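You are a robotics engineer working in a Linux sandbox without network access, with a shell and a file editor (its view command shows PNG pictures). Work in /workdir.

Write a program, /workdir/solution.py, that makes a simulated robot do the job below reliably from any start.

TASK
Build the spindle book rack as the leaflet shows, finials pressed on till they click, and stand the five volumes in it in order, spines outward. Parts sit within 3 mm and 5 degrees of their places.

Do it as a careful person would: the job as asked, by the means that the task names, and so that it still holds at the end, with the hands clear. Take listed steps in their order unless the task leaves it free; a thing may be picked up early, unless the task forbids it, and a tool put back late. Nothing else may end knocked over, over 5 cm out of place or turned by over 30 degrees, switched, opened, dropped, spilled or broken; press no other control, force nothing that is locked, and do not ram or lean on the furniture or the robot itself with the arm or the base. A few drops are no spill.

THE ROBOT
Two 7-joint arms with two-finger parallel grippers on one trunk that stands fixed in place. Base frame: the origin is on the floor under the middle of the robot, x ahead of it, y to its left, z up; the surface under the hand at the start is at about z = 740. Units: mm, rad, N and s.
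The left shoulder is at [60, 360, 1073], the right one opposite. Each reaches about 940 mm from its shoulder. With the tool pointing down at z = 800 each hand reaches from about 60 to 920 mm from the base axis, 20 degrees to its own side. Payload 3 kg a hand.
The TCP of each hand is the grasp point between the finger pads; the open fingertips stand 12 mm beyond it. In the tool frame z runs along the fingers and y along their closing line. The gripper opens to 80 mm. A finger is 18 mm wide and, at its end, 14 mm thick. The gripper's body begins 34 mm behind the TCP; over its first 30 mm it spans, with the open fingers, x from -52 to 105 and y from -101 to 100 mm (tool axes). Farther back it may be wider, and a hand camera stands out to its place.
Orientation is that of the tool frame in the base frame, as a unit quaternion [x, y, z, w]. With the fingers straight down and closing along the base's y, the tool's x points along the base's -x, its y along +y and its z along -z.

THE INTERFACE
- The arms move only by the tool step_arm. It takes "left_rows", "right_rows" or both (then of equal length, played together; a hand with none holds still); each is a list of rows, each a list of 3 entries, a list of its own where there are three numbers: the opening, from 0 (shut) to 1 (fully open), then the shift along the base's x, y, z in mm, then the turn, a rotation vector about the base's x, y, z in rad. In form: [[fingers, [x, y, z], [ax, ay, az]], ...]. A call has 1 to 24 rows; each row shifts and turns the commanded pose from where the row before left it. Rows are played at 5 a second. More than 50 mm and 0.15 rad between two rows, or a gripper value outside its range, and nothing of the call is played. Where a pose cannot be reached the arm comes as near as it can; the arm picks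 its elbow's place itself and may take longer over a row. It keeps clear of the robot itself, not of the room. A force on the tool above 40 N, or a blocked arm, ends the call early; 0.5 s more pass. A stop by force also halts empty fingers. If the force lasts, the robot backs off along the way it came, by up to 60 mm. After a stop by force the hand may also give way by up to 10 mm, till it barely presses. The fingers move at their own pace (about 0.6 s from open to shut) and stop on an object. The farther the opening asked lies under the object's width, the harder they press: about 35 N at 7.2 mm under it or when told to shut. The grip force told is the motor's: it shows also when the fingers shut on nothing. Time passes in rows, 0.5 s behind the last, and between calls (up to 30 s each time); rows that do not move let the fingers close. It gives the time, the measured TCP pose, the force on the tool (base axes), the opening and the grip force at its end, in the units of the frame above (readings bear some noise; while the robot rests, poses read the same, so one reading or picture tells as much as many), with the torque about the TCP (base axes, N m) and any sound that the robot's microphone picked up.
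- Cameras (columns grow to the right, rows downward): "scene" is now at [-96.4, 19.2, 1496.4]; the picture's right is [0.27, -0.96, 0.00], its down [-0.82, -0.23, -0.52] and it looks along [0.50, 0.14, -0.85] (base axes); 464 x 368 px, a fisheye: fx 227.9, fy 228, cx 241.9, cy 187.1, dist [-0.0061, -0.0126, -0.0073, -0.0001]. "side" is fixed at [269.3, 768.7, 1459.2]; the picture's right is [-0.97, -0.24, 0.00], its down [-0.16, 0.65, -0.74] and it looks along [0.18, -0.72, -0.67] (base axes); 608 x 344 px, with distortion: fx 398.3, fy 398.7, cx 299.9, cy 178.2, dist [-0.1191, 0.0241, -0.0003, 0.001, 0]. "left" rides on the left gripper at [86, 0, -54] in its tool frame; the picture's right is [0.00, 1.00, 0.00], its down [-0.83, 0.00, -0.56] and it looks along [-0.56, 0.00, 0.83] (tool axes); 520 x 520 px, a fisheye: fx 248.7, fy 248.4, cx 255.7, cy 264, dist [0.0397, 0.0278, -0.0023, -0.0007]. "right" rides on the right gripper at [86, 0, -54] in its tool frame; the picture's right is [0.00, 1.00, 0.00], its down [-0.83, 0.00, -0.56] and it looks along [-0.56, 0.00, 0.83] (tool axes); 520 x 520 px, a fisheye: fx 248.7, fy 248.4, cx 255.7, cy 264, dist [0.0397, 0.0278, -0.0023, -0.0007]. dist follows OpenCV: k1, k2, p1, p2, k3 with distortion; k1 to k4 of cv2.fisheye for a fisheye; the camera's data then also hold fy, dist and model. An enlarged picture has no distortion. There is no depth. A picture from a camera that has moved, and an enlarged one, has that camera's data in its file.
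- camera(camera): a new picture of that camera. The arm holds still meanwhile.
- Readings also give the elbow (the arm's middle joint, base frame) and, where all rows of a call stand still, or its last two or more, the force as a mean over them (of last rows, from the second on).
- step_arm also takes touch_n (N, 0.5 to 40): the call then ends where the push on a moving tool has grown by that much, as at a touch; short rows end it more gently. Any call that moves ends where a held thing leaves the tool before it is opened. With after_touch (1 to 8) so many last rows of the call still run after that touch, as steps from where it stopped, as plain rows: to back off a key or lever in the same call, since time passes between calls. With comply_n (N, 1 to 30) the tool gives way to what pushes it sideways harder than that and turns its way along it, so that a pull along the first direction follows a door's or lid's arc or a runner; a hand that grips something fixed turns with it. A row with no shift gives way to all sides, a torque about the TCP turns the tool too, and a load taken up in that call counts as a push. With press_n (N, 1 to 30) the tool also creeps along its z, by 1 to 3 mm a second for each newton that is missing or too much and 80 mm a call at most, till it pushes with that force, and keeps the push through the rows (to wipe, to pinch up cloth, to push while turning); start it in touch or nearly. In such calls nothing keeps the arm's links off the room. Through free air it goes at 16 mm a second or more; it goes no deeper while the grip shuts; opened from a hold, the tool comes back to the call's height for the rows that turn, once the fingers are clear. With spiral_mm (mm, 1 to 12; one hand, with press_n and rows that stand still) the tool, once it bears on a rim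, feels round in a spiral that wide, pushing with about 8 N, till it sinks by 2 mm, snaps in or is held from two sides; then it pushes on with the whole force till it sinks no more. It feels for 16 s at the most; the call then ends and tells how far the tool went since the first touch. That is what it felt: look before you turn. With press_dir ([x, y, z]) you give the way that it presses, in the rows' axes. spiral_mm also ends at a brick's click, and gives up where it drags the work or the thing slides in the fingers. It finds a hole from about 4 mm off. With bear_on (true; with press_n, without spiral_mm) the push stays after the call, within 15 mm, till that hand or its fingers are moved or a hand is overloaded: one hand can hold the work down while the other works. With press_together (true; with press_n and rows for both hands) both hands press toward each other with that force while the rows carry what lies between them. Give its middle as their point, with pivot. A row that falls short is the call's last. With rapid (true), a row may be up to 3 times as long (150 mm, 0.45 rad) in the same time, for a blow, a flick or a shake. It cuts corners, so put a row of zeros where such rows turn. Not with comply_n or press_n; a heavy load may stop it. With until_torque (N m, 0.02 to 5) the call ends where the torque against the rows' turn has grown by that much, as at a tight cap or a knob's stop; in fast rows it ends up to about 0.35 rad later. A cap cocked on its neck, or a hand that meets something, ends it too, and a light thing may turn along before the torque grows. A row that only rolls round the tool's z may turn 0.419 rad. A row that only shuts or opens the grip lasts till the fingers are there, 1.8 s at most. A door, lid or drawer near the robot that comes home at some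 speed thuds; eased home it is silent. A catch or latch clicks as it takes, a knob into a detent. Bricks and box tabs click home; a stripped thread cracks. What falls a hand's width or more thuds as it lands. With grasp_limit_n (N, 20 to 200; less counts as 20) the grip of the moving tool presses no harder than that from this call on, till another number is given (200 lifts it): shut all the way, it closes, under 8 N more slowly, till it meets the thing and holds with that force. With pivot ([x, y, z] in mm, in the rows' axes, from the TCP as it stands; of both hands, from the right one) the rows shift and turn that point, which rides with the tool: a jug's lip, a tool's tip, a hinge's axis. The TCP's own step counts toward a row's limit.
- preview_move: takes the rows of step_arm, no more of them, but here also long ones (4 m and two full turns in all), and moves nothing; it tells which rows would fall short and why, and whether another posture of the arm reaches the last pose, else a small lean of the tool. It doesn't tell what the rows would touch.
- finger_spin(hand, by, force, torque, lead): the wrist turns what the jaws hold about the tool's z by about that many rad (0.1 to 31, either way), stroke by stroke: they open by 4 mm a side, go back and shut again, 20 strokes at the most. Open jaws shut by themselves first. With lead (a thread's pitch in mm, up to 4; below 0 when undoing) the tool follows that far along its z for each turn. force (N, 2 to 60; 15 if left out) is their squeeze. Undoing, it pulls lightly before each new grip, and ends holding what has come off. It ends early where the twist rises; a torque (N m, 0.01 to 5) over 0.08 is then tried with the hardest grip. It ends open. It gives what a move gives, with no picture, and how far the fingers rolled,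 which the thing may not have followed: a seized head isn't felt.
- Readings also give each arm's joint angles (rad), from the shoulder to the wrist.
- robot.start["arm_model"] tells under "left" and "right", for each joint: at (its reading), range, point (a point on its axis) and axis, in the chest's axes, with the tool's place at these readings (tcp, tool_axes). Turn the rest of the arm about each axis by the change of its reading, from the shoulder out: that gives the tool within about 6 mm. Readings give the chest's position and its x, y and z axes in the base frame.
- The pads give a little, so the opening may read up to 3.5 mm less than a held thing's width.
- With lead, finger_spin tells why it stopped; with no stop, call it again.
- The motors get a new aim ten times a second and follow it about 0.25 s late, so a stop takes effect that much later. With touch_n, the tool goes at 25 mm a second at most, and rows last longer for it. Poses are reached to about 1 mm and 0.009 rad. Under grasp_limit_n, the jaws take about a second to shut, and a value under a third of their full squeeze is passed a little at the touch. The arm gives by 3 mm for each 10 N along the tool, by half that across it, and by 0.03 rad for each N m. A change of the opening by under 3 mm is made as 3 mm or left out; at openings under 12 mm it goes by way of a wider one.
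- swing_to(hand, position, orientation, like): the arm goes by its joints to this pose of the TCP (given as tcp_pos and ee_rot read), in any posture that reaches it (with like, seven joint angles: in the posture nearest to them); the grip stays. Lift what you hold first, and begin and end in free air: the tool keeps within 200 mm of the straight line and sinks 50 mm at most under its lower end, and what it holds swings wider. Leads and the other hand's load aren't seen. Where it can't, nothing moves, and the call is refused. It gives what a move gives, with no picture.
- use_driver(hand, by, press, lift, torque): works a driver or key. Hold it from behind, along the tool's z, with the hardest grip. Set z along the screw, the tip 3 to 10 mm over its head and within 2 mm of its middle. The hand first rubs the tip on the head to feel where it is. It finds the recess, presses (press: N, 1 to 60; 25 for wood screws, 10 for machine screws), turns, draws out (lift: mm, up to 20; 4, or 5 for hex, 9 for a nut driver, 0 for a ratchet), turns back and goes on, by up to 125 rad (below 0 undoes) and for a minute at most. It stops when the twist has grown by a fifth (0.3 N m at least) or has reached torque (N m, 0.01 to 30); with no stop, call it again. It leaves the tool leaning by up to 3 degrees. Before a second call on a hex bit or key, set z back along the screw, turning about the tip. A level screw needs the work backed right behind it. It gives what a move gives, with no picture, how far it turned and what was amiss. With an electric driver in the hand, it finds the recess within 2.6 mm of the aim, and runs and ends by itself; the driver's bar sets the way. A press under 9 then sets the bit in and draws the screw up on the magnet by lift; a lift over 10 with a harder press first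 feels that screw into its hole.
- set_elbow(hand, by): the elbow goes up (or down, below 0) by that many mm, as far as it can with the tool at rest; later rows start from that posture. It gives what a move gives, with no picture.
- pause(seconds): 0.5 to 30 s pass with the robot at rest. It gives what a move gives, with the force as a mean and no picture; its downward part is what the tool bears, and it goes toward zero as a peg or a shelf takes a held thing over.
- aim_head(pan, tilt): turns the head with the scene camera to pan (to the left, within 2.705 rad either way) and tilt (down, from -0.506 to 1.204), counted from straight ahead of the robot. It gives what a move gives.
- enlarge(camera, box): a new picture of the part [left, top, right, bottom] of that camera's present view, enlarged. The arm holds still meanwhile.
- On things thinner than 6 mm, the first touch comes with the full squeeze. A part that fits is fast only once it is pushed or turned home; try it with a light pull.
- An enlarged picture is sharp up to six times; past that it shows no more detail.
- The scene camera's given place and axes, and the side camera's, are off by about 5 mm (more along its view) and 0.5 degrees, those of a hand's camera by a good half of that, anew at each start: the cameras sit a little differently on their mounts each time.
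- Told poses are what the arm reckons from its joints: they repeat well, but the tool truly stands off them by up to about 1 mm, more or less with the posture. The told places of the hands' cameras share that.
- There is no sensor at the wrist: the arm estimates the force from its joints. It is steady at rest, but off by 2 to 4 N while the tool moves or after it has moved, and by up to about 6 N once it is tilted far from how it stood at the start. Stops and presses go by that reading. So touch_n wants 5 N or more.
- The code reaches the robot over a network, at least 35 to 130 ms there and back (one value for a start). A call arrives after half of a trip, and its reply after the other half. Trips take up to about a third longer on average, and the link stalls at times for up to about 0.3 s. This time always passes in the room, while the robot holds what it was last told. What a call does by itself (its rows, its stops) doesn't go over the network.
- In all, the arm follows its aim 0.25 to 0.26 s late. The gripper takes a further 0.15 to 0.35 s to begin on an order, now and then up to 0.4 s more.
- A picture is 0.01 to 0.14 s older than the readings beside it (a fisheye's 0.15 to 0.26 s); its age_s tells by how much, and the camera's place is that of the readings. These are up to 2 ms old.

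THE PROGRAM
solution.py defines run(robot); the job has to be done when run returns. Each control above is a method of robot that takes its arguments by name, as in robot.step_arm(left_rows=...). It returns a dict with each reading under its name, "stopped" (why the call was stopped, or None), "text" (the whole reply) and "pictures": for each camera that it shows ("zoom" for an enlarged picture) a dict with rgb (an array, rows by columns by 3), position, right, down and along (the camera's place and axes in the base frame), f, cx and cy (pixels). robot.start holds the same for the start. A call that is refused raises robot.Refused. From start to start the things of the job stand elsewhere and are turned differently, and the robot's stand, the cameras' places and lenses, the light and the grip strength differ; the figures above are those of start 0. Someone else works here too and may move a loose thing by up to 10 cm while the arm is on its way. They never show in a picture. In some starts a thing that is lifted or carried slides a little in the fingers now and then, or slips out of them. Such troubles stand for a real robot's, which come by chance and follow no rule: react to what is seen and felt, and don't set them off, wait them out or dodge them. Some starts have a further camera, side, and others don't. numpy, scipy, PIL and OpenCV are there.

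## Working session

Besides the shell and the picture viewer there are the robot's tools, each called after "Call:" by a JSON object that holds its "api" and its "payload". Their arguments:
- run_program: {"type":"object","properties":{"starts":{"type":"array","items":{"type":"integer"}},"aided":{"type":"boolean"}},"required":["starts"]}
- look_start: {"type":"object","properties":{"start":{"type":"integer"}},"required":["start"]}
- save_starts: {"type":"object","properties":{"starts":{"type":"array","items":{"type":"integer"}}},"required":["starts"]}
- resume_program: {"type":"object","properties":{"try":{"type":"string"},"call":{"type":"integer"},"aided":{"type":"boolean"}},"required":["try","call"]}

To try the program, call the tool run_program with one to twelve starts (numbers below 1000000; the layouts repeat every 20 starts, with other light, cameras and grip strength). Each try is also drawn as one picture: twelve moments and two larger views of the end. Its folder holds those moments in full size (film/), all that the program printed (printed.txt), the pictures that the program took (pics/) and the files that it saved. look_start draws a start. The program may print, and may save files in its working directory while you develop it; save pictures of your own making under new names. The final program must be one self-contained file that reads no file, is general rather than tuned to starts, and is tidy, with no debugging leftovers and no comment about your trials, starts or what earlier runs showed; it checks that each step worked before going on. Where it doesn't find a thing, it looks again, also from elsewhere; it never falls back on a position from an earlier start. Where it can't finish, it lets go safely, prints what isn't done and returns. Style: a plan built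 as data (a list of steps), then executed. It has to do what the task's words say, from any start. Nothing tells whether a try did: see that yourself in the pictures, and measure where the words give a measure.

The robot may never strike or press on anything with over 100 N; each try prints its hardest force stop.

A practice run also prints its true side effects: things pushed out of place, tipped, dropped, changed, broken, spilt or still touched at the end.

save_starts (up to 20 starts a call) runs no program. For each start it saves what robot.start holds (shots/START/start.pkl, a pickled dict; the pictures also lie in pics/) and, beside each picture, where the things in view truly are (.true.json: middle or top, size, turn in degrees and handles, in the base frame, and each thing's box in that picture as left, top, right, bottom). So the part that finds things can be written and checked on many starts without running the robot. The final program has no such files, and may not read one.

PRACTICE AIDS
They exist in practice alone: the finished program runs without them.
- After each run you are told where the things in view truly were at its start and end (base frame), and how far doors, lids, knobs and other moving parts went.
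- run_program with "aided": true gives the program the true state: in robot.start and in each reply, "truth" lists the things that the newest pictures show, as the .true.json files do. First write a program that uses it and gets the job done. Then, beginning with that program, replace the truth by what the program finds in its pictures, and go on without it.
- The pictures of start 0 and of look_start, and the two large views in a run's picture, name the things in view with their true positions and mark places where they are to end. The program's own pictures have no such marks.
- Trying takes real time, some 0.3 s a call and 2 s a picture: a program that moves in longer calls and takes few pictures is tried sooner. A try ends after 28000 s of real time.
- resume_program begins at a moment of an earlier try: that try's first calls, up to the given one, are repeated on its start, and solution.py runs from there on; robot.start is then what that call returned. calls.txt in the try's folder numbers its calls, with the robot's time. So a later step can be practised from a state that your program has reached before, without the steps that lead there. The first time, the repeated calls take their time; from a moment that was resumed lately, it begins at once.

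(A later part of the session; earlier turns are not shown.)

```bash
cd /workdir && cat dev/src/30_view.py dev/src/32_fit.py dev/src/34_scan.py dev/src/40_arm.py dev/src/45_hand.py
```

```text
# ---------------------------------------------------------------- pictures

def camera_pose(picture):
    axes = np.array([picture["right"], picture["down"], picture["along"]]).T
    return frame(picture["position"], Rotation.from_matrix(axes).as_matrix())


def pixels(lens, local):
    """Where points, given in the camera's own frame, show in a picture with this lens."""
    x, y, z = np.moveaxis(local, -1, 0)
    if lens.get("model") == "fisheye":
        radius = np.maximum(np.hypot(x, y), 1e-9)
        theta = np.arctan2(radius, z)
        scale = theta * np.polyval([*lens["dist"][::-1], 1], theta ** 2) / radius
    else:
        scale = 1 / np.maximum(z, 1e-3)
    return np.stack([lens["cx"] + lens["f"] * x * scale, lens["cy"] + lens.get("fy", lens["f"]) * y * scale], -1)


class View:
    """A hand's picture as brightness, redness and yellowness (all logarithmic), with its camera."""

    def __init__(self, picture, tool, mount, blinds):
        self.lens, self.tool, self.blinds = picture, tool, blinds
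        self.enlarged = picture.get("model") != "fisheye"
        self.set_mount(mount)
        r, g, b = np.moveaxis(np.log(cv2.GaussianBlur(picture["rgb"].astype(np.float32), (0, 0), 0.7) + 6), -1, 0)
        self.colours = np.dstack([(r + g + b) / 3, r - g, g - b])

    def set_mount(self, mount):
        self.pose = self.tool @ mount
        self.eye = where(self.pose)

    def project(self, points):
        return pixels(self.lens, apply(inverse(self.pose), points))

    def covers(self, points, border=3):
        local = apply(inverse(self.pose), points)
        height, width = self.colours.shape[:2]
        u, v = np.moveaxis(pixels(self.lens, local), -1, 0)
        inside = (u > border) & (u < width - 1 - border) & (v > border) & (v < height - 1 - border)
        return inside & (local[..., 2] > 0.45 * length(local))

    def shows(self, points, screens=Boxes()):
        return self.covers(points) & ~(self.blinds + screens).hide(points, self.eye)

    def colour(self, points):
        """The colours at a list or a grid of points."""
        return self.sample(self.project(points))

    def sample(self, spots):
        grid = spots.reshape(len(spots), -1, 2).astype(np.float32)
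        found = cv2.remap(self.colours, grid, None, cv2.INTER_LINEAR, borderMode=cv2.BORDER_REPLICATE)
        return found.reshape(*spots.shape[:-1], 3)


def edge_steps(view, spots, normals, contrasts, reach, keep=6):
    """The strongest steps in colour across each edge: how far out they lie (pixels) and their weights."""
    half = int(np.clip(reach.max(), 6, 70))
    offsets = np.arange(-half - 2, half + 3)
    line = spots[:, None] + offsets[:, None] * normals[:, None]
    along = normals[:, None, ::-1] * (1, -1)
    colours = np.mean([view.sample(line + aside * along) for aside in (-2, 0, 2)], 0)
    steps = colours[:, :-2] - colours[:, 2:]
    size = length(steps * (1, 2, 2))
    known = contrasts.any(1)[:, None]
    score = np.where(known, np.maximum(np.einsum("nki,ni->nk", steps, contrasts), 0) + 0.25 * size, 0.6 * size)
    before, peak, after = score[:, :-2], score[:, 1:-1], score[:, 2:]
    places = offsets[2:-2] + np.clip(0.5 * (before - after) / np.minimum(before - 2 * peak + after, -1e-6), -0.5, 0.5)
    weights = peak ** 2 / (peak ** 2 + 0.09 ** 2) * (0.6 + 0.4 * np.minimum(peak / 0.4, 1))
    weights *= (peak >= before) & (peak > after) & (np.abs(places) < reach[:, None])
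    order = np.argsort(-weights, 1)[:, :keep]
    return np.take_along_axis(places, order, 1), np.take_along_axis(weights, order, 1)


def gather(staging, guess, spread):
    """For every edge that shows: how the unknowns move it, the steps found near it, and how big a mm is there."""
    sightings = staging(guess * spread)
    nudged = [staging((guess + 0.01 * e) * spread) for e in np.eye(len(spread))]
    found = []
    for k, (view, shape, pose, screens) in enumerate(sightings):
        edges = shape.outline(where(inverse(pose)))
        local = moved(edges, pose)
        points = apply(view.pose, local[:, 0])
        shown = view.covers(points) & ~screens.hide(points, view.eye)
        shown &= length(np.cross(local[:, 1], unit(local[:, 0]))) > 0.25
        if shown.sum() >= 4:
            edges, local = edges[shown], local[shown]
            spots = pixels(view.lens, local[:, 0])
            normals = unit(pixels(view.lens, local[:, 0] + 0.1 * local[:, 1]) - spots)[:, ::-1] * (1, -1)
            outward = pixels(view.lens, local[:, 0] + 0.1 * local[:, 2]) - spots
            normals *= np.where((normals * outward).sum(1) < 0, -1, 1)[:, None]
            slopes = np.stack([((pixels(view.lens, apply(other[k][2], edges[:, 0])) - spots) * normals).sum(1) * 100
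                               for other in nudged], 1)
            found.append((view, spots, normals, edges[:, 5], slopes, view.lens["f"] / length(local[:, 0])))
    return found


def adjust(staging, spread):
    """The unknowns that best lay the staged shapes' edges on the pictures, and the share of the edges that are then
    met. staging(unknowns) lists (view, shape, its pose in the camera's frame, what may hide it);
    spread tells how far each unknown is likely to lie from 0."""
    guess, support = np.zeros(len(spread)), 0.0
    for width, tries in ((1.0, 700), (0.25, 60)):
        found = gather(staging, guess, spread)
        if not found:
            break
        steps = [edge_steps(view, spots, normals, contrasts, 2.6 * width * length(slopes) + 4)
                 for view, spots, normals, contrasts, slopes, _ in found]
        places, weights = (np.concatenate(part).astype(np.float32) for part in zip(*steps))
        contrasts, slopes, scales = (np.concatenate([f[k] for f in found]) for k in (3, 4, 5))
        fine = np.maximum(0.7, 0.3 * scales)
        trust = min(0.5, 40 * len(found) / len(places))

        def meet(changes, blur):
            misses = places - (changes @ slopes.T).astype(np.float32)[..., None]
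            return misses, weights * np.exp(-0.5 * (misses / blur[:, None].astype(np.float32)) ** 2)

        def merit(changes, blur):
            met = meet(changes, blur)[1].max(-1)
            return trust * np.log(met + 0.15).sum(1) - 0.5 * ((guess + changes) ** 2).sum(1)

        changes = np.random.default_rng(0).normal(0, width, (tries, len(spread))) * (np.arange(tries) > 0)[:, None]
        rough = np.hypot(fine, 0.2 * width * length(slopes))
        changes = changes[np.argsort(-merit(changes, rough))[:8]]
        for share in (1, 1, 0.7, 0.7, 0.45, 0.45, 0.25, 0.25, 0.1, 0.1, 0, 0, 0):
            blur = fine + share * (rough - fine)
            misses, met = meet(changes, blur)
            met = trust * met / (met.sum(-1, keepdims=True) + 0.15) / blur[:, None] ** 2
            system = np.einsum("sn,ni,nj->sij", met.sum(-1), slopes, slopes, optimize=True) + np.eye(len(spread))
            changes += np.linalg.solve(system, ((met * misses).sum(-1) @ slopes - guess - changes)[..., None])[..., 0]
        change = changes[np.argmax(merit(changes, fine))]
        guess = guess + change
        known = contrasts.any(1)
        support = float(meet(change[None], 2 * fine)[1].max(-1)[0, known].sum() / max(known.sum(), 12))
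    return guess * spread, support


SEEN, GLIMPSED = 0.55, 0.4  # the support from which on a shape counts as found, and as being where it should be


@dataclass
class Match:
    """A pose for a shape, and the share of its edges that the pictures bear out."""
    pose: np.ndarray
    support: float


def best(matches):
    return max(matches, key=lambda match: match.support, default=Match(np.eye(4), 0.0))


def ranked(matches):
    return sorted(matches, key=lambda match: -match.support)


def fit(shape, pose, views, spread, screens=Boxes()):
    """Moves a shape onto what the views show. spread holds its doubt: mm along, and degrees about, its own axes."""
    spread = np.r_[spread[:3], np.radians(spread[3:])]
    free = np.eye(6)[spread > 0]
    cameras = [(view, inverse(view.pose) @ pose, view.blinds + screens) for view in views]

    def staging(unknowns):
        change = nudge(unknowns @ free)
        return [(view, shape, seen @ change, hiding) for view, seen, hiding in cameras]

    unknowns, support = adjust(staging, spread[spread > 0])
    return Match(pose @ nudge(unknowns @ free), support)


def refit(shape, pose, views, spread, starts, screens=Boxes()):
    """Fits a shape that is most likely still at this pose, but may have moved: about as far as one of the starts."""
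    steady = fit(shape, pose, views, np.minimum(spread, (0.8, 0.8, 0.8, 0.4, 0.4, 0.4)), screens)
    shifted = max((fit(shape, pose @ start, views, spread, screens) for start in starts),
                  key=lambda match: match.support - (distance(match.pose, pose) + angle(match.pose, pose) / 2) / 200)
    return shifted if shifted.support > steady.support + 0.04 else steady


def layers(shape):
    """A shape's outline as it shows from above, sorted into level layers of one contrast each."""
    edges = [e for e in shape.outline(np.array([1.0, 1.0, 1e4])) if e[5].any() and abs(e[1, 2]) < 0.8]
    for axis, profile, contrast in shape.turned:
        if axis[2, 2] > 0.9 and profile[-1][0] - profile[0][0] > 20:
            heights, radii = np.transpose(profile)
            for z in np.arange(heights[0] + 4, heights[-1], 12):
                edges += list(moved(patch(circle(np.interp(z, heights, radii), sides=8), z, contrast, 99), axis))
    groups = {}
    for e in edges:
        groups.setdefault((round(e[0, 2] / 6), *e[5]), []).append(e)
    return [np.array(group) for group in groups.values() if len(group) >= 0.04 * len(edges)]


def slope_field(views, points, contrast):
    """How a colour rises over a level grid of points, as complex numbers up to size 1, averaged over the views."""
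    total, weights = 0, 0.1
    for view in views:
        level = (view.colour(points) @ contrast).astype(np.float32)
        slope = (cv2.Sobel(level, cv2.CV_32F, 0, 1) + 1j * cv2.Sobel(level, cv2.CV_32F, 1, 0)) / 4
        some = points[::3, ::3]
        weight = view.shows(some) * (350 / length(some - view.eye)) ** 2
        weight = cv2.resize(weight, level.shape[::-1])
        total, weights = total + weight * slope / np.hypot(np.abs(slope), 0.2), weights + weight
    return total / weights


def scan(shape, views, low, high, period=360.0, count=6, foot=TABLE, cell=3.0):
    """The likeliest upright poses of a shape between the corners low and high, best first."""
    groups = layers(shape)
    radius = max(length(group[:, 0, :2]).max() for group in groups)
    origin = np.subtract(low[:2], radius)
    size = [cv2.getOptimalDFTSize(int((high[k] - low[k] + 2 * radius) / cell) + 1) for k in (0, 1)]
    grid = origin + cell * np.moveaxis(np.indices(size), 0, -1)
    spectra = [fft.fft2(slope_field(views, np.dstack([grid, np.full(size, foot + group[:, 0, 2].mean())]),
                                    group[0, 5]).astype(np.complex64)) for group in groups]
    yaws = np.arange(0, period, min(20, np.degrees(1.8 * cell / radius)))
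    top, top_yaw = np.full(size, -1.0), np.zeros(size)
    for yaw in yaws:
        product = 0
        for group, spectrum in zip(groups, spectra):
            edges = moved(group, turn(Z, yaw))
            template = np.zeros(size, np.complex64)
            np.add.at(template, tuple(np.round(edges[:, 0, :2] / cell).astype(int).T), -unit(edges[:, 2, :2]) @ (1, 1j))
            product = product + spectrum * fft.fft2(template).conj()
        score = fft.ifft2(product).real / sum(map(len, groups))
        top_yaw[score > top] = yaw
        top = np.maximum(top, score)
    top[((grid < low[:2]) | (grid > high[:2])).any(-1)] = -1
    found = []
    for _ in range(count):
        peak = np.unravel_index(np.argmax(top), size)
        found.append(Match(flat(*grid[peak], foot, top_yaw[peak]), float(top[peak])))
        top[length(grid - grid[peak]) < 15] = -1
    return found


# ---------------------------------------------------------------- the arms

PALM = Boxes.spanning(
    (-20, 20, -101, 101, -112, -34),
    (-52, 32, -18, 18, -100, -46),
    (30, 84, -6, 6, -102, -68),
    (-45, 45, -97, 97, -160, -112),
) + Boxes([shift(92, 0, -68) @ turn(Y, -34)], [(12.5, 17, 12.5)])


FINGER = (Boxes.spanning((-9, 9, 0, 14.5, -7, 12), (-10.5, 10.5, 12, 27.5, -34, -23))
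          + Boxes([shift(0, 16.4, -18.4) @ turn(X, 38)], [(10, 5.5, 10.2)]))


def fingers(gap):
    return FINGER.at(shift(y=gap / 2)) + FINGER.at(turn(Z, 180) @ shift(y=gap / 2))


class Kinematics:
    """The joints of one arm, for finding out beforehand which poses it can take."""

    def __init__(self, model, chest):
        self.zero = np.array(model["at"])
        self.low, self.high = np.array(model["range"]).T
        self.points = np.array(model["point"]) + chest
        self.axes = unit(np.array(model["axis"]))
        self.twists = np.zeros((7, 4, 4))
        self.twists[:, :3, :3] = np.cross(np.eye(3), self.axes[:, None])
        self.twists[:, :3, 3] = np.cross(self.points, self.axes)
        self.tool = frame(np.array(model["tcp"]) + chest,
                          Rotation.from_matrix(np.array(model["tool_axes"]).T).as_matrix())
        self.shoulder = self.points[0]
        self.rest = np.array([0.0, 0.3, 0.0, 1.9, 0.0, 0.94, 0.0])
        self.side = float(np.sign(self.shoulder[1]))

    def forward(self, angles):
        """Tool poses, and a point on and the direction of each joint's axis."""
        turns = (angles - self.zero).T[..., None, None]
        twists = self.twists[:, None]
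        joints = np.eye(4) + np.sin(turns) * twists + (1 - np.cos(turns)) * (twists @ twists)
        links = np.stack(list(itertools.accumulate(joints, np.matmul)), 1)
        points = (links[..., :3, :3] @ self.points[..., None])[..., 0] + links[..., :3, 3]
        return links[:, -1] @ self.tool, points, (links[..., :3, :3] @ self.axes[..., None])[..., 0]

    def split(self, poses):
        """Each pose's bearing from the shoulder, its yaw within the wrist's range, and its lean."""
        offset = poses[..., :3, 3] - self.shoulder
        bearing = np.degrees(np.arctan2(offset[..., 1], offset[..., 0]))
        upright = poses[..., :3, :3] @ DOWN[:3, :3].T
        yaw = np.degrees(np.arctan2(upright[..., 1, 0] - upright[..., 0, 1], upright[..., 0, 0] + upright[..., 1, 1]))
        middle = bearing + self.side * np.degrees(self.low[6] + self.high[6]) / 2
        yaw = middle + wrap(yaw - middle)
        return bearing, yaw, rotvec(spin(np.multiply.outer(-np.radians(yaw), Z)) @ upright)

    def solve(self, poses):
        """Joint angles with the elbow up, and how far they stay from their limits (under 0: out of reach)."""
        poses = np.reshape(poses, (-1, 4, 4))
        bearing, yaw, _ = self.split(poses)
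        angles = np.tile(self.rest, (len(poses), 1))
        angles[:, 0] = -self.side * np.radians(bearing)
        angles[:, 6] = self.side * np.radians(yaw - bearing)
        weights = np.array([1, 1, 0.35, 1, 1, 1, 1])
        for step in range(30):
            tool, points, axes = self.forward(angles)
            error = np.concatenate([(poses[:, :3, 3] - tool[:, :3, 3]) / 300,
                                    np.cross(tool[:, :3, :3], poses[:, :3, :3], axis=1).sum(2) / 2], 1)
            jacobian = np.concatenate([np.cross(axes, tool[:, None, :3, 3] - points) / 300, axes], 2).swapaxes(1, 2)
            pull = np.zeros_like(angles)
            if step < 20:
                pull[:, 2], pull[:, 4] = -0.4 * angles[:, 2], -0.08 * angles[:, 4]
            weighted = jacobian * weights
            system = weighted @ jacobian.swapaxes(1, 2) + 0.002 * np.eye(6)
            wanted = np.linalg.solve(system, error[..., None] - jacobian @ pull[..., None])
            change = pull + (weighted.swapaxes(1, 2) @ wanted)[..., 0]
            change *= np.minimum(1, 0.4 / np.maximum(np.abs(change).max(1, keepdims=True), 1e-9))
            angles = np.clip(angles + change, self.low, self.high)
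            angles[:, 3] = np.maximum(angles[:, 3], 0.62)
        spare = np.minimum(angles - self.low, self.high - angles)
        spare[:, 3] = np.minimum(spare[:, 3], angles[:, 3] - 0.62)
        return angles, np.where(length(error) < 0.005, spare.min(1), -1.0)

    def link_gaps(self, angles, obstacles):
        """The least gap between the arm's links, taken as balls, and the obstacles."""
        tool, points, axes = self.forward(angles)
        elbow, wrist, back = points[:, 3], points[:, 5], -tool[:, :3, 2]
        balls = [(tool[:, :3, 3] + 185 * back, 52), (tool[:, :3, 3] + 225 * back, 52), (wrist, 62),
                 (wrist + 60 * axes[:, 5], 55), (wrist - 60 * axes[:, 5], 55)]
        balls += [(wrist + share * (elbow - wrist), 85) for share in (0.25, 0.5, 0.75, 1.0)]
        return np.min([obstacles.distances(centre).min(1, initial=999) - radius for centre, radius in balls], 0)

    def between(self, start, goal, step=25.0):
        """Poses from start (left out) to goal. The wrist goes straight but for a bend round the shoulder."""
        wrist = shift(z=-207)
        _, yaws, leans = self.split(np.array([start, goal]))
        points = np.linspace(where(start @ wrist), where(goal @ wrist), 100) - self.shoulder
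        radii = length(points[:, :2])
        points[:, :2] *= np.maximum(1, min(370, radii[0], radii[-1]) / radii)[:, None]
        walked = np.cumsum(length(np.diff(points, axis=0, prepend=points[:1])) + 1e-6)
        yawing, leaning = np.radians(yaws[1] - yaws[0]), length(leans[1] - leans[0])
        count = int(max(walked[-1] + 230 * leaning, 280 * np.hypot(yawing, leaning)) / step) + 1
        return [flat(*[np.interp(share * walked[-1], walked, values) for values in (points + self.shoulder).T],
                     yaws[0] + share * (yaws[1] - yaws[0]))
                @ frame(rotation=spin(leans[0] + share * (leans[1] - leans[0]))) @ DOWN @ inverse(wrist)
                for share in np.arange(1, count + 1) / count]


class Trouble(Exception):
    """A step did not go as planned."""


class Hand:
    """One arm with its gripper and camera."""

    def __init__(self, robot, name):
        self.robot, self.name = robot, name
        self.kinematics = Kinematics(robot.start["arm_model"][name], np.array(robot.start["chest position"]))
        self.side = self.kinematics.side
        self.home = pointing((160, 720 * self.side, 1020), 75 * self.side)
        self.other_arm = Boxes.spanning((-115, 480, -104, 104, 1000, 1550), (-80, 80, -80, 80, 700, 1000)).at(
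            flat(60, -360 * self.side, 0, -60 * self.side))  # when it is parked
        self.read(robot.start)
        self.opening = min(self.gap, 80.0)
        self.lens = robot.start["pictures"][name]
        self.mount = inverse(self.pose) @ camera_pose(self.lens)  # the camera's pose in the tool's frame
        self.clicks = 0  # how many it has heard
        self.setbacks = []  # tool poses at which it came to grief, each with how much to shun it
        self.clearance = 2.0  # the least gap to other things that a plan may leave
        self.load = None  # the thing in the jaws
        self.held = None  # its pose in the tool's frame
        self.knocked = False  # whether it has met something since it was taken
        self.width = 0.0  # of what the jaws were last shut on
        self.source = None  # the way back to where it was taken

    def read(self, reply):
        self.reply = reply
        self.pose = frame(reply[self.name + "_tcp_pos"], Rotation.from_quat(reply[self.name + "_ee_rot"]).as_matrix())
        self.gap = reply[self.name + "_finger_gap"]
        self.force = np.array(reply[self.name + "_contact_force"])
        self.angles = np.array(reply[self.name + "_joint angles"])

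    def rows(self, poses):
        """The rows that lead through these poses, counted from where the tool truly is."""
        return {self.name + "_rows": [
            [self.opening / 80, (where(b) - where(a)).tolist(), rotvec(b[:3, :3] @ a[:3, :3].T).tolist()]
            for a, b in zip([self.pose, *poses], poses)]}

    def reaches(self, poses):
        """Whether the robot itself expects to get through these poses."""
        some = poses[::-(len(poses) // 24 + 1)][::-1]
        return "fall short" not in self.robot.preview_move(**self.rows(some))["text"]

    def play(self, poses, **options):
        """Goes through the poses, one a row. Gives the reason for a stop, if there was one."""
        for first in range(0, len(poses), 24):
            some = poses[first:first + 24]
            self.read(self.robot.step_arm(**self.rows(some), **options))
            self.clicks += any(sound in str(self.reply.get("heard")) for sound in ("snap", "click"))
            if self.dropped():
                raise Trouble(f"the {self.load.part} slipped out of the jaws")
            if self.reply["stopped"]:
                self.knocked = True
                return self.reply["stopped"]
            if "out of reach" in self.reply["text"] and distance(self.pose, some[-1]) + angle(self.pose, some[-1]) > 4:
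                self.give_up(poses[-1], f"the {self.name} arm does not reach that far")
        return None

    def give_up(self, pose, reason, cost=np.inf):
        self.setbacks.append((pose, cost))
        raise Trouble(reason)

    def line(self, goal, step=25.0, **options):
        return self.play(self.kinematics.between(self.pose, goal, step) + [goal], **options)

    def feel_to(self, goal, step, force, slack):
        """Goes toward goal until a touch, and gives whether it got within slack of it."""
        return not self.line(goal, step, touch_n=force) or distance(self.pose, goal) < slack

    def rise(self, by, step=15.0):
        return self.line(shift(z=by) @ self.pose, step)

    def set_fingers(self, opening, **options):
        self.opening = float(np.clip(opening, 0, 80))
        self.play([self.pose], **options)

    def settle(self):
        self.read(self.robot.pause(seconds=0.5))

    def posture(self):
        """The joint angles that the planning counts on for the present pose."""
        return self.kinematics.solve(self.pose)[0][0]

    def strays(self):
        return abs(self.angles - self.posture())[2] > 0.5

    def lift_elbow(self):
        self.read(self.robot.set_elbow(hand=self.name, by=400))

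    def swing_back(self):
        """Takes the posture that is counted on; meanwhile the tool leaves its place a little."""
        with contextlib.suppress(self.robot.Refused):
            self.read(self.robot.swing_to(hand=self.name, position=where(self.pose).tolist(), like=self.posture().tolist(),
                                          orientation=self.reply[self.name + "_ee_rot"]))

    def body(self):
        """The room that the hand takes, with its load, in the tool's frame."""
        body = PALM + fingers(max(self.gap, self.opening))
        return body + self.load.kind.shape.boxes.at(self.held) if self.load else body

    def upright_at(self, position):
        """A pose at or near this position that points down as steeply as the arm's reach allows."""
        poses = np.array([pointing(position + ahead * X, 0, tilt)
                          for ahead in (0, 40, -40, 80, -80, 160, -160) for tilt in (0, -10, -20, -30)])
        return poses[np.argmax(self.kinematics.solve(poses)[1] > 0.15)]

    def look(self, points=None):
        """A new view, enlarged to these points if there are any. It also shows how the load sits."""
        self.settle()  # pictures lag
        if points is None:
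            picture = self.robot.camera(camera=self.name)["pictures"][self.name]
        else:
            spots = pixels(self.lens, apply(inverse(self.pose @ self.mount), points))
            size = self.lens["rgb"].shape[1::-1]
            middle, half = (spots.max(0) + spots.min(0)) / 2, np.maximum(np.ptp(spots, axis=0) / 2, 40)
            low = np.clip(middle - half, 0, np.subtract(size, 80))
            box = [*low, *np.clip(middle + half, low + 80, size)]
            picture = self.robot.enlarge(camera=self.name, box=[float(v) for v in box])["pictures"]["zoom"]
        view = View(picture, self.pose, self.mount, (PALM[:1].grown(-1) + fingers(self.gap).grown(0.5)).at(self.pose))
        if self.load:
            self.measure_load(view)
            view.blinds += self.load.kind.shape.boxes.grown(1).at(self.load.pose)
        return view

    def load_pose(self):
        return self.pose @ self.held

    def dropped(self):
        return self.load and self.gap < self.width / 2

    def measure_load(self, view):
        """Finds how the load sits in the jaws: it may have slid along them and turned about their closing line."""
        if self.load.kind.shape is FINIAL:
            self.measure_finial(view)
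        else:
            self.measure_part(view)
        self.load.pose = self.load_pose()

    def measure_finial(self, view):
        ball = self.load_pose() @ BALL
        if view.enlarged and view.covers(apply(ball, [(0, -9, -9), (0, 9, -9)])).all():
            found = refit(FINIAL.at(inverse(BALL)), ball, [view], (3, 0.7, 2, 2.5, 6, 0),
                          [turn(Y, swing) for swing in (0, -15, 15)])
            change = inverse(ball) @ found.pose
            change[0, 3] *= abs(change[0, 3] - 1) > 3  # only its size tells how far it is from the camera, and not well
            if found.support > SEEN:
                self.held = self.held @ BALL @ change @ inverse(BALL)

    def measure_part(self, view):
        """Left to itself a part only slides straight down; it takes a knock to shift it otherwise or to turn it."""
        down = unit(-self.pose[2, :3] * (1, 0, 1))
        slide = self.pose @ frame(rotation=np.array([np.cross(Y, down), Y, down]).T)
        held = inverse(slide) @ self.load_pose()
        starts = [shift(z=far) for far in (0, 6, 12, 18)] + [turn(Y, swing) for swing in (-6, 6) if self.knocked]
        spread = (1.5, 0.3, 2.5, 0, 2, 0) if self.knocked else (0.2, 0.3, 2.5, 0, 0, 0)
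        found = refit(self.load.kind.shape.at(held), slide, [view], spread, starts)
        if found.support > GLIMPSED and abs(apply(inverse(slide), where(found.pose))[1]) < 1.5:
            self.held = inverse(self.pose) @ found.pose @ held
```

```bash
cd /workdir && cat dev/src/50_world.py dev/src/52_survey.py
```

```text
# ---------------------------------------------------------------- what is known of the table

@dataclass(eq=False)
class Thing:
    """A part, where it was last seen, and its seat once it is in the rack."""
    part: str
    pose: np.ndarray
    seat: Seat = None
    examined: bool = False  # whether it is known which way round it lies

    @property
    def kind(self):
        return KINDS[self.part]

    @property
    def boxes(self):
        return self.kind.shape.boxes.at(self.pose)

    @property
    def rolled(self):
        """Whether it is a rail that lies on its side or on its back."""
        return any(self.kind.rolls) and self.pose[2, 2] < 0.5

    def stages(self):
        """Its kind's stages; a rolled rail has but one, on the face that it lies on."""
        if not self.rolled:
            return self.kind.stages
        rest = turn(X, 90 * round(np.arctan2(*self.pose[2, 1:3]) / (np.pi / 2))) @ shift(z=-7)
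        _, width, height = np.ptp(self.kind.shape.boxes.at(rest).corners(), axis=0)
        rest = shift(z=height / 2) @ rest
        return [(rest, low_grips(rest, width, [(x, 0) for x in (0, -25, 25, -45, 45)], (0, 180), (0, -20, 20)))]


class World:
    def __init__(self):
        self.rack = None
        self.leaflet = None
        self.things = []
        self.lost = []  # things as they were last known, before they fell or were not found there
        self.holders = Shape(Boxes())
        self.places = {}  # where parts stand in each holder
        self.backdrop = Boxes()
        self.spots = np.zeros((0, 2))

    def seated(self, seat):
        return next((thing for thing in self.things if thing.seat is seat), None)

    def loose(self, part=None):
        return [thing for thing in self.things if not thing.seat and part in (None, thing.part)]

    def lying(self):
        """The loose parts that lie on the table itself."""
        return [thing for thing in self.loose() if thing.kind.shape.boxes.lowest(thing.pose) < TABLE + 3]

    def lodged(self, thing):
        """Whether a thing sticks in a slot or a hole of a holder or of the base."""
        return thing.kind.shape.boxes.gaps(thing.pose, self.holders.boxes + BASE.boxes.at(self.rack))[0] < -3.5

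    def over_rack(self, thing):
        return (np.abs(apply(inverse(self.rack), thing.boxes.middle())[:2]) < (124, 78)).all()

    def lose(self, thing):
        self.things.remove(thing)
        self.lost.append(thing)

    def add(self, part, pose):
        """Takes note of a part that was found. If it looks alike both ways round, it is turned as it last was."""
        for lost in self.lost:
            if lost.part == part and not lost.kind.shape.turned:
                pose = min(pose, pose @ turn(Z, 180), key=lambda pose: angle(pose, lost.pose))
        seat = next((seat for seat in SEATS if seat.part == part and not self.seated(seat)), None)
        place = self.rack @ seat.pose
        sits = distance(pose, place) < 3 and min(angle(pose @ turned, place) for turned in KINDS[part].turns()) < 9
        self.things.append(Thing(part, place, seat) if sits else Thing(part, pose))

    def missing(self, part):
        return sum(seat.part == part for seat in SEATS) - sum(thing.part == part for thing in self.things)

    def move_rack(self, pose):
        self.rack = pose
        for thing in self.things:
            if thing.seat:
                thing.pose = pose @ thing.seat.pose

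    def rack_shape(self, seats=SEATS):
        return Shape.joined([BASE] + [thing.kind.shape.at(thing.seat.pose) for thing in self.things if thing.seat in seats])

    def solids(self, which, but, rack):
        """The boxes or the cores of all that stands on the table, but for some things or the base."""
        solids = [getattr(thing.kind.shape, which).at(thing.pose) for thing in self.things
                  if thing not in but and (rack or not thing.seat)]
        if rack and self.rack is not None and BASE not in but:
            solids.append(getattr(BASE, which).at(self.rack))
        return sum(solids, getattr(self.holders, which))

    def obstacles(self, *but, rack=True):
        return self.solids("boxes", but, rack) + self.backdrop

    def screens(self, *but, rack=True):
        return self.solids("cores", but, rack)

    def bears(self, boxes, poses):
        """For each pose, whether these boxes would lie well on the table top."""
        corners = (poses[:, :2, :3] @ boxes.corners()[::2].T + poses[:, :2, 3:]).swapaxes(1, 2)
        return KDTree(self.spots).query(corners)[0].max(-1) < 36

    def holds_up(self, boxes, match, slack):
        """Whether these boxes can lie as they were found: touching something, and sunk into nothing but a slot or a
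        hole. The more plainly they show, the less that counts."""
        pose, slack = match.pose, slack + 45 * max(0.0, match.support - SEEN)
        height, gaps = boxes.lowest(pose) - TABLE, boxes.gaps([pose, shift(z=8) @ pose, pose @ shift(z=14)], self.obstacles())
        return min(height, gaps[0]) < slack and min(height, gaps.max() if pose[2, 2] > 0.3 else gaps[0]) > -slack

    def before(self, seat, rack, spare=None):
        """The world as it will be when this seat's turn comes, with the rack at that pose and one thing spared."""
        world = copy.copy(self)
        world.things = [thing if thing is spare else copy.copy(thing) for thing in self.things]
        for earlier in SEATS[:SEATS.index(seat)]:
            free = [thing for thing in world.loose(earlier.part) if thing is not spare]
            if free and not world.seated(earlier):
                free[0].seat = earlier
        world.move_rack(rack)
        return world


# ---------------------------------------------------------------- finding things

HALF_TURNS = (np.eye(4), shift(0, -16) @ turn(Z, 180), turn(Z, 180))  # the base looks much alike after these
WHOLE_TABLE = np.array([(200, -700), (950, 620)])


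def around(pose, reach):
    return where(pose)[:2] + np.array([[-reach], [reach]])


def find_rack(world, views, region, doubt=1.0):
    """The rack, as far as it is built, in that region; doubt is how far the cameras' places may be off."""
    shape = world.rack_shape()
    spread = (3 * doubt, 3 * doubt, doubt, 0, 0, 1.5)
    poses = [match.pose @ turned for match in scan(shape, views, *region, count=3) for turned in HALF_TURNS]
    poses += [] if world.rack is None else [world.rack]
    found = best(fit(shape, pose, views, spread, world.screens(rack=False)) for pose in poses)
    return Match(flat(*where(found.pose)[:2], TABLE, heading(found.pose)), found.support)


def calibrate_camera(hand, rack, base_views, finger_views):
    """Finds where the hand's camera truly sits, from how it shows the finger pads, and the base as the wrist rolls."""
    mount = hand.mount

    def pads(error):
        return [(view, PADS[side], inverse(error @ mount) @ shift(y=side * gap / 2), Boxes())
                for view, gap in finger_views for side in (-1, 1)]

    def staging(unknowns):
        change, base = nudge(unknowns[:6]) @ error, rack @ flat(*unknowns[6:])
        return pads(change) + [(view, BASE, inverse(view.tool @ change @ mount) @ base, view.blinds) for view in base_views]

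    error = shift(*adjust(lambda unknowns: pads(shift(*unknowns)), np.full(3, 3.5))[0])
    base_views[0].set_mount(error @ mount)
    rack = best(fit(BASE, rack @ turned, base_views[:1], (5, 5, 1.5, 0, 0, 1.5)) for turned in HALF_TURNS).pose
    for doubt in (1.0, 0.4):
        unknowns, support = adjust(staging, doubt * np.r_[[0.7] * 3, [0.006] * 3, 1.5, 1.5, 0.7, 0.4])
        error, rack = nudge(unknowns[:6]) @ error, rack @ flat(*unknowns[6:])
    hand.mount = error @ mount
    return Match(flat(*where(rack)[:2], TABLE, heading(rack)), support)


def find_backdrop(world, views):
    """The leaflet behind the rack and the wall behind the leaflet."""
    x, y, _ = where(world.rack)
    leaflet = best(fit(LEAFLET, shift(x + dx, y + dy, TABLE), views[:2], (12, 12, 0, 0, 0, 1), world.screens())
                   for dx in range(70, 260, 30) for dy in range(-120, 121, 30))
    leaflet = fit(LEAFLET, leaflet.pose, views, (4, 4, 0.5, 0, 0, 1), world.screens())
    if leaflet.support < SEEN:
        raise Trouble("the leaflet is not to be seen")
    wall = fit(WALL, leaflet.pose, views, (1.5, 0, 0, 0, 0, 0), world.screens())
    world.leaflet, world.backdrop = leaflet.pose, LEAFLET.boxes.at(leaflet.pose) + WALL.boxes.at(wall.pose)


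def find_holder(world, views, name):
    """Adds a holder to the world, and gives the poses of the parts in it."""
    holder, part, places = HOLDERS[name]
    shape = sum((part.at(place) for place in places), holder)
    found = best(fit(shape, match.pose, views, (3, 3, 0, 0, 0, 2), world.screens())
                 for match in scan(shape, views, *WHOLE_TABLE, 360 if name == "volume" else 180, 3))
    if found.support < 0.4:
        raise Trouble(f"the {name}s are not to be seen")
    world.holders += holder.at(found.pose)
    world.places[name] = [found.pose @ place for place in places]
    return world.places[name]


def tint(views, points, screens):
    """The redness and yellowness at each of the points, by the views that show it; not a number if none does."""
    shown = np.array([view.shows(points, screens) for view in views])[..., None]
    total = (shown * [view.colour(points)[:, 1:] for view in views]).sum(0)
    return total / np.where(shown.any(0), shown.sum(0), np.nan)


def name_volumes(world, views, poses, table):
    """Tells the volumes at these poses apart by the colours of their covers."""
    screens = sum((BOOK.cores.at(pose) for pose in poses), world.screens())
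    cover = np.array([(x, y, z) for x in (-12, 12) for y in range(-40, 41, 20) for z in range(90, 136, 15)]
                     + [(x, -50, z) for x in (-8, 8) for z in range(90, 136, 15)])
    hues = unit(np.array([np.nanmedian(tint(views, apply(pose, cover), screens), 0) for pose in poses]) - table + (0.07, 0.15))
    likeness = hues @ np.array(list(COVERS.values()))[:, 1:].T
    order = max(itertools.permutations(COVERS), key=lambda order: sum(
        likeness[k, list(COVERS).index(colour)] for k, colour in enumerate(order)))
    return [Thing(colour + " volume", pose) for colour, pose in zip(order, poses)]


def seam(pose, views, screens):
    """How plainly the fine line shows that parts the lap of a short rail at this pose from its body."""
    points = apply(pose, [[(x, y, 14) for y in range(-6, 7)] for x in np.arange(43.5, 50.6, 0.25)])
    profiles = [view.colour(points)[..., 0].mean(1) for view in views if view.shows(points[::7, ::4], screens).all()]
    return sum(max(0.0, (np.minimum(p[:-16], p[16:]) - p[8:-8]).max()) for p in profiles) / max(len(profiles), 1)


def match_resting(shape, pose, views, screens):
    """The best fit of a shape that rests about there. A lying finial may point any way."""
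    middle = shift(*shape.boxes.at(pose).middle())
    rests = [turn(Z, yaw) @ inverse(middle) @ pose for yaw in range(0, 360, 30 if shape is FINIAL and pose[2, 2] < 0.7 else 360)]
    spread = (3, 3, 0, 0, 0, 10) if shape is FINIAL else (3, 3, 0.5 * views[0].enlarged, 0, 0, 2)
    return best(Match(match.pose @ rest, match.support)
                for rest in rests for match in [fit(shape.at(rest), middle, views, spread, screens)])


def match_short_rail(pose, views, screens):
    """The best fit of a short rail that lies about there, one way round or the other."""
    found = [match_resting(SHORT_RAIL, pose @ turn(Z, yaw), views, screens) for yaw in (0, 180)]
    return max(found, key=lambda match: match.support + 3 * seam(match.pose, views, screens))


def match_finial(pose, views, screens):
    """The best fit of a finial that lies within a finger's width of there."""
    region = around(shift(*FINIAL.boxes.at(pose).middle()), 14)
    found = scan(FINIAL.at(ON_ITS_SIDE), views, *region, count=2, foot=pose[2, 3] - ON_ITS_SIDE[2, 3], cell=1.5)
    return best(match_resting(FINIAL, start, views, screens) for start in [pose] + [match.pose @ ON_ITS_SIDE for match in found])


def match_fallen(shape, pose, views, screens, doubt=1.0):
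    """The best fit of a shape that lies about like that, be it level or not."""
    middle = shift(*shape.boxes.middle())
    spread = np.multiply(doubt, (4, 4, 4, 6, 6, 0 if shape.turned else 6))
    found = fit(shape.at(inverse(middle)), pose @ middle, views, spread, screens)
    return Match(found.pose @ inverse(middle), found.support)


def levelled(shape, pose):
    """The pose of a flat-sided shape, set squarely on the table if it is nearly so."""
    up = max(np.r_[pose[:3, :3].T, -pose[:3, :3].T], key=lambda axis: axis[2])
    middle = shift(*apply(pose, shape.boxes.middle()))
    level = middle @ frame(rotation=spin(np.cross(up, Z))) @ inverse(middle) @ pose
    height = shape.boxes.lowest(level) - TABLE
    return shift(z=-height) @ level if up[2] > 0.993 and abs(height) < 3 and not shape.turned else pose


def find_leaning(world, views, thing):
    """Takes note if a thing that stands in a holder was knocked askew there."""
    shape, screens = thing.kind.shape, world.screens(thing)
    steady = fit(shape, thing.pose, views, (1, 1, 1, 0.5, 0.5, 0.5), screens)
    askew = best(fit(shape, thing.pose @ turn(Y, lean), views, (2, 2, 1, 2, 5, 2), screens) for lean in (0, -12, 12))
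    if askew.support > max(SEEN, steady.support + 0.15):
        thing.pose = askew.pose


def find_fallen(world, views, kind, region):
    """The likeliest ways in which a part of this kind lies in the region, on whatever there is and however it leans."""
    shape, starts = kind.shape, []
    for lean, roll, level in itertools.product(kind.leans, kind.rolls, (0, 8, 16, 25, 34, 48, 62, 78, 94)):
        rest = turn(Y, lean) @ turn(X, roll) @ shift(*-shape.boxes.middle())
        rest = shift(z=-shape.boxes.lowest(rest)) @ rest
        starts += [Match(match.pose @ rest, match.support)
                   for match in scan(shape.at(rest), views, *region, 360 if lean or roll else kind.period, 4, TABLE + level)]
    starts = [start for start in ranked(starts) if world.holds_up(shape.boxes, start, 8)]
    found = []
    for match in ranked(match_fallen(shape, start.pose, views, world.screens()) for start in starts[:40]):
        if world.holds_up(shape.boxes, match, 5) and all(distance(match.pose, other.pose) > 12 for other in found):
            found.append(match)
    return found


def find_loose(world, views, part):
    """Looks for the missing parts of this kind on the free table."""
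    kind = KINDS[part]
    found = []
    for match in scan(kind.shape.at(kind.rest), views, *WHOLE_TABLE, 360 if kind.shape is FINIAL else 180, world.missing(part) + 5):
        if match.support > 0.25 and kind.shape.boxes.gaps(match.pose @ kind.rest, world.obstacles())[0] > -6:
            close = match_resting(kind.shape, match.pose @ kind.rest, views, world.screens())
            found.append(Match(close.pose, (2 * close.support + match.support) / 3))
    for match in ranked(found):
        if match.support > SEEN and world.missing(part) and kind.shape.boxes.gaps(match.pose, world.obstacles())[0] > -4:
            world.add(part, match.pose)


def find_missing(world, views):
    """Looks for the parts that are not accounted for, in the holders and on the table."""
    for part, kind in KINDS.items():
        for place in world.places.get(part.split()[-1], ()):
            if world.missing(part) and all(distance(thing.pose, place) > 10 for thing in world.things):
                found = match_resting(kind.shape, place, views, world.screens())
                if found.support > SEEN:
                    world.add(part, found.pose)
        if world.missing(part):
            find_loose(world, views, part)


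def table_tint(world, views):
    """The table's own redness and yellowness, as it shows before the rack."""
    points = where(world.rack) + [(x, y, 0) for x in range(-220, -90, 12) for y in range(-300, 100, 12)]
    return np.nanmedian(tint(views, points, world.screens()), 0)


def find_spots(world, views, table):
    """A grid of places where the table top goes on for a good way all round."""
    grid = np.moveaxis(np.mgrid[200:950:15, -700:400:15], 0, -1).astype(float)
    points = np.c_[grid.reshape(-1, 2), np.full(grid[..., 0].size, TABLE)]
    wooden = tint(views, points, world.screens())[:, 1] > table[1] - 0.07
    top = (wooden | (world.obstacles().distances(points).min(1) < 20)).reshape(grid.shape[:2]).astype(np.uint8)
    top = cv2.erode(cv2.morphologyEx(top, cv2.MORPH_CLOSE, np.ones((3, 3))), np.ones((7, 7)), borderValue=0)
    world.spots = grid[::2, ::2][top[::2, ::2] > 0]
```

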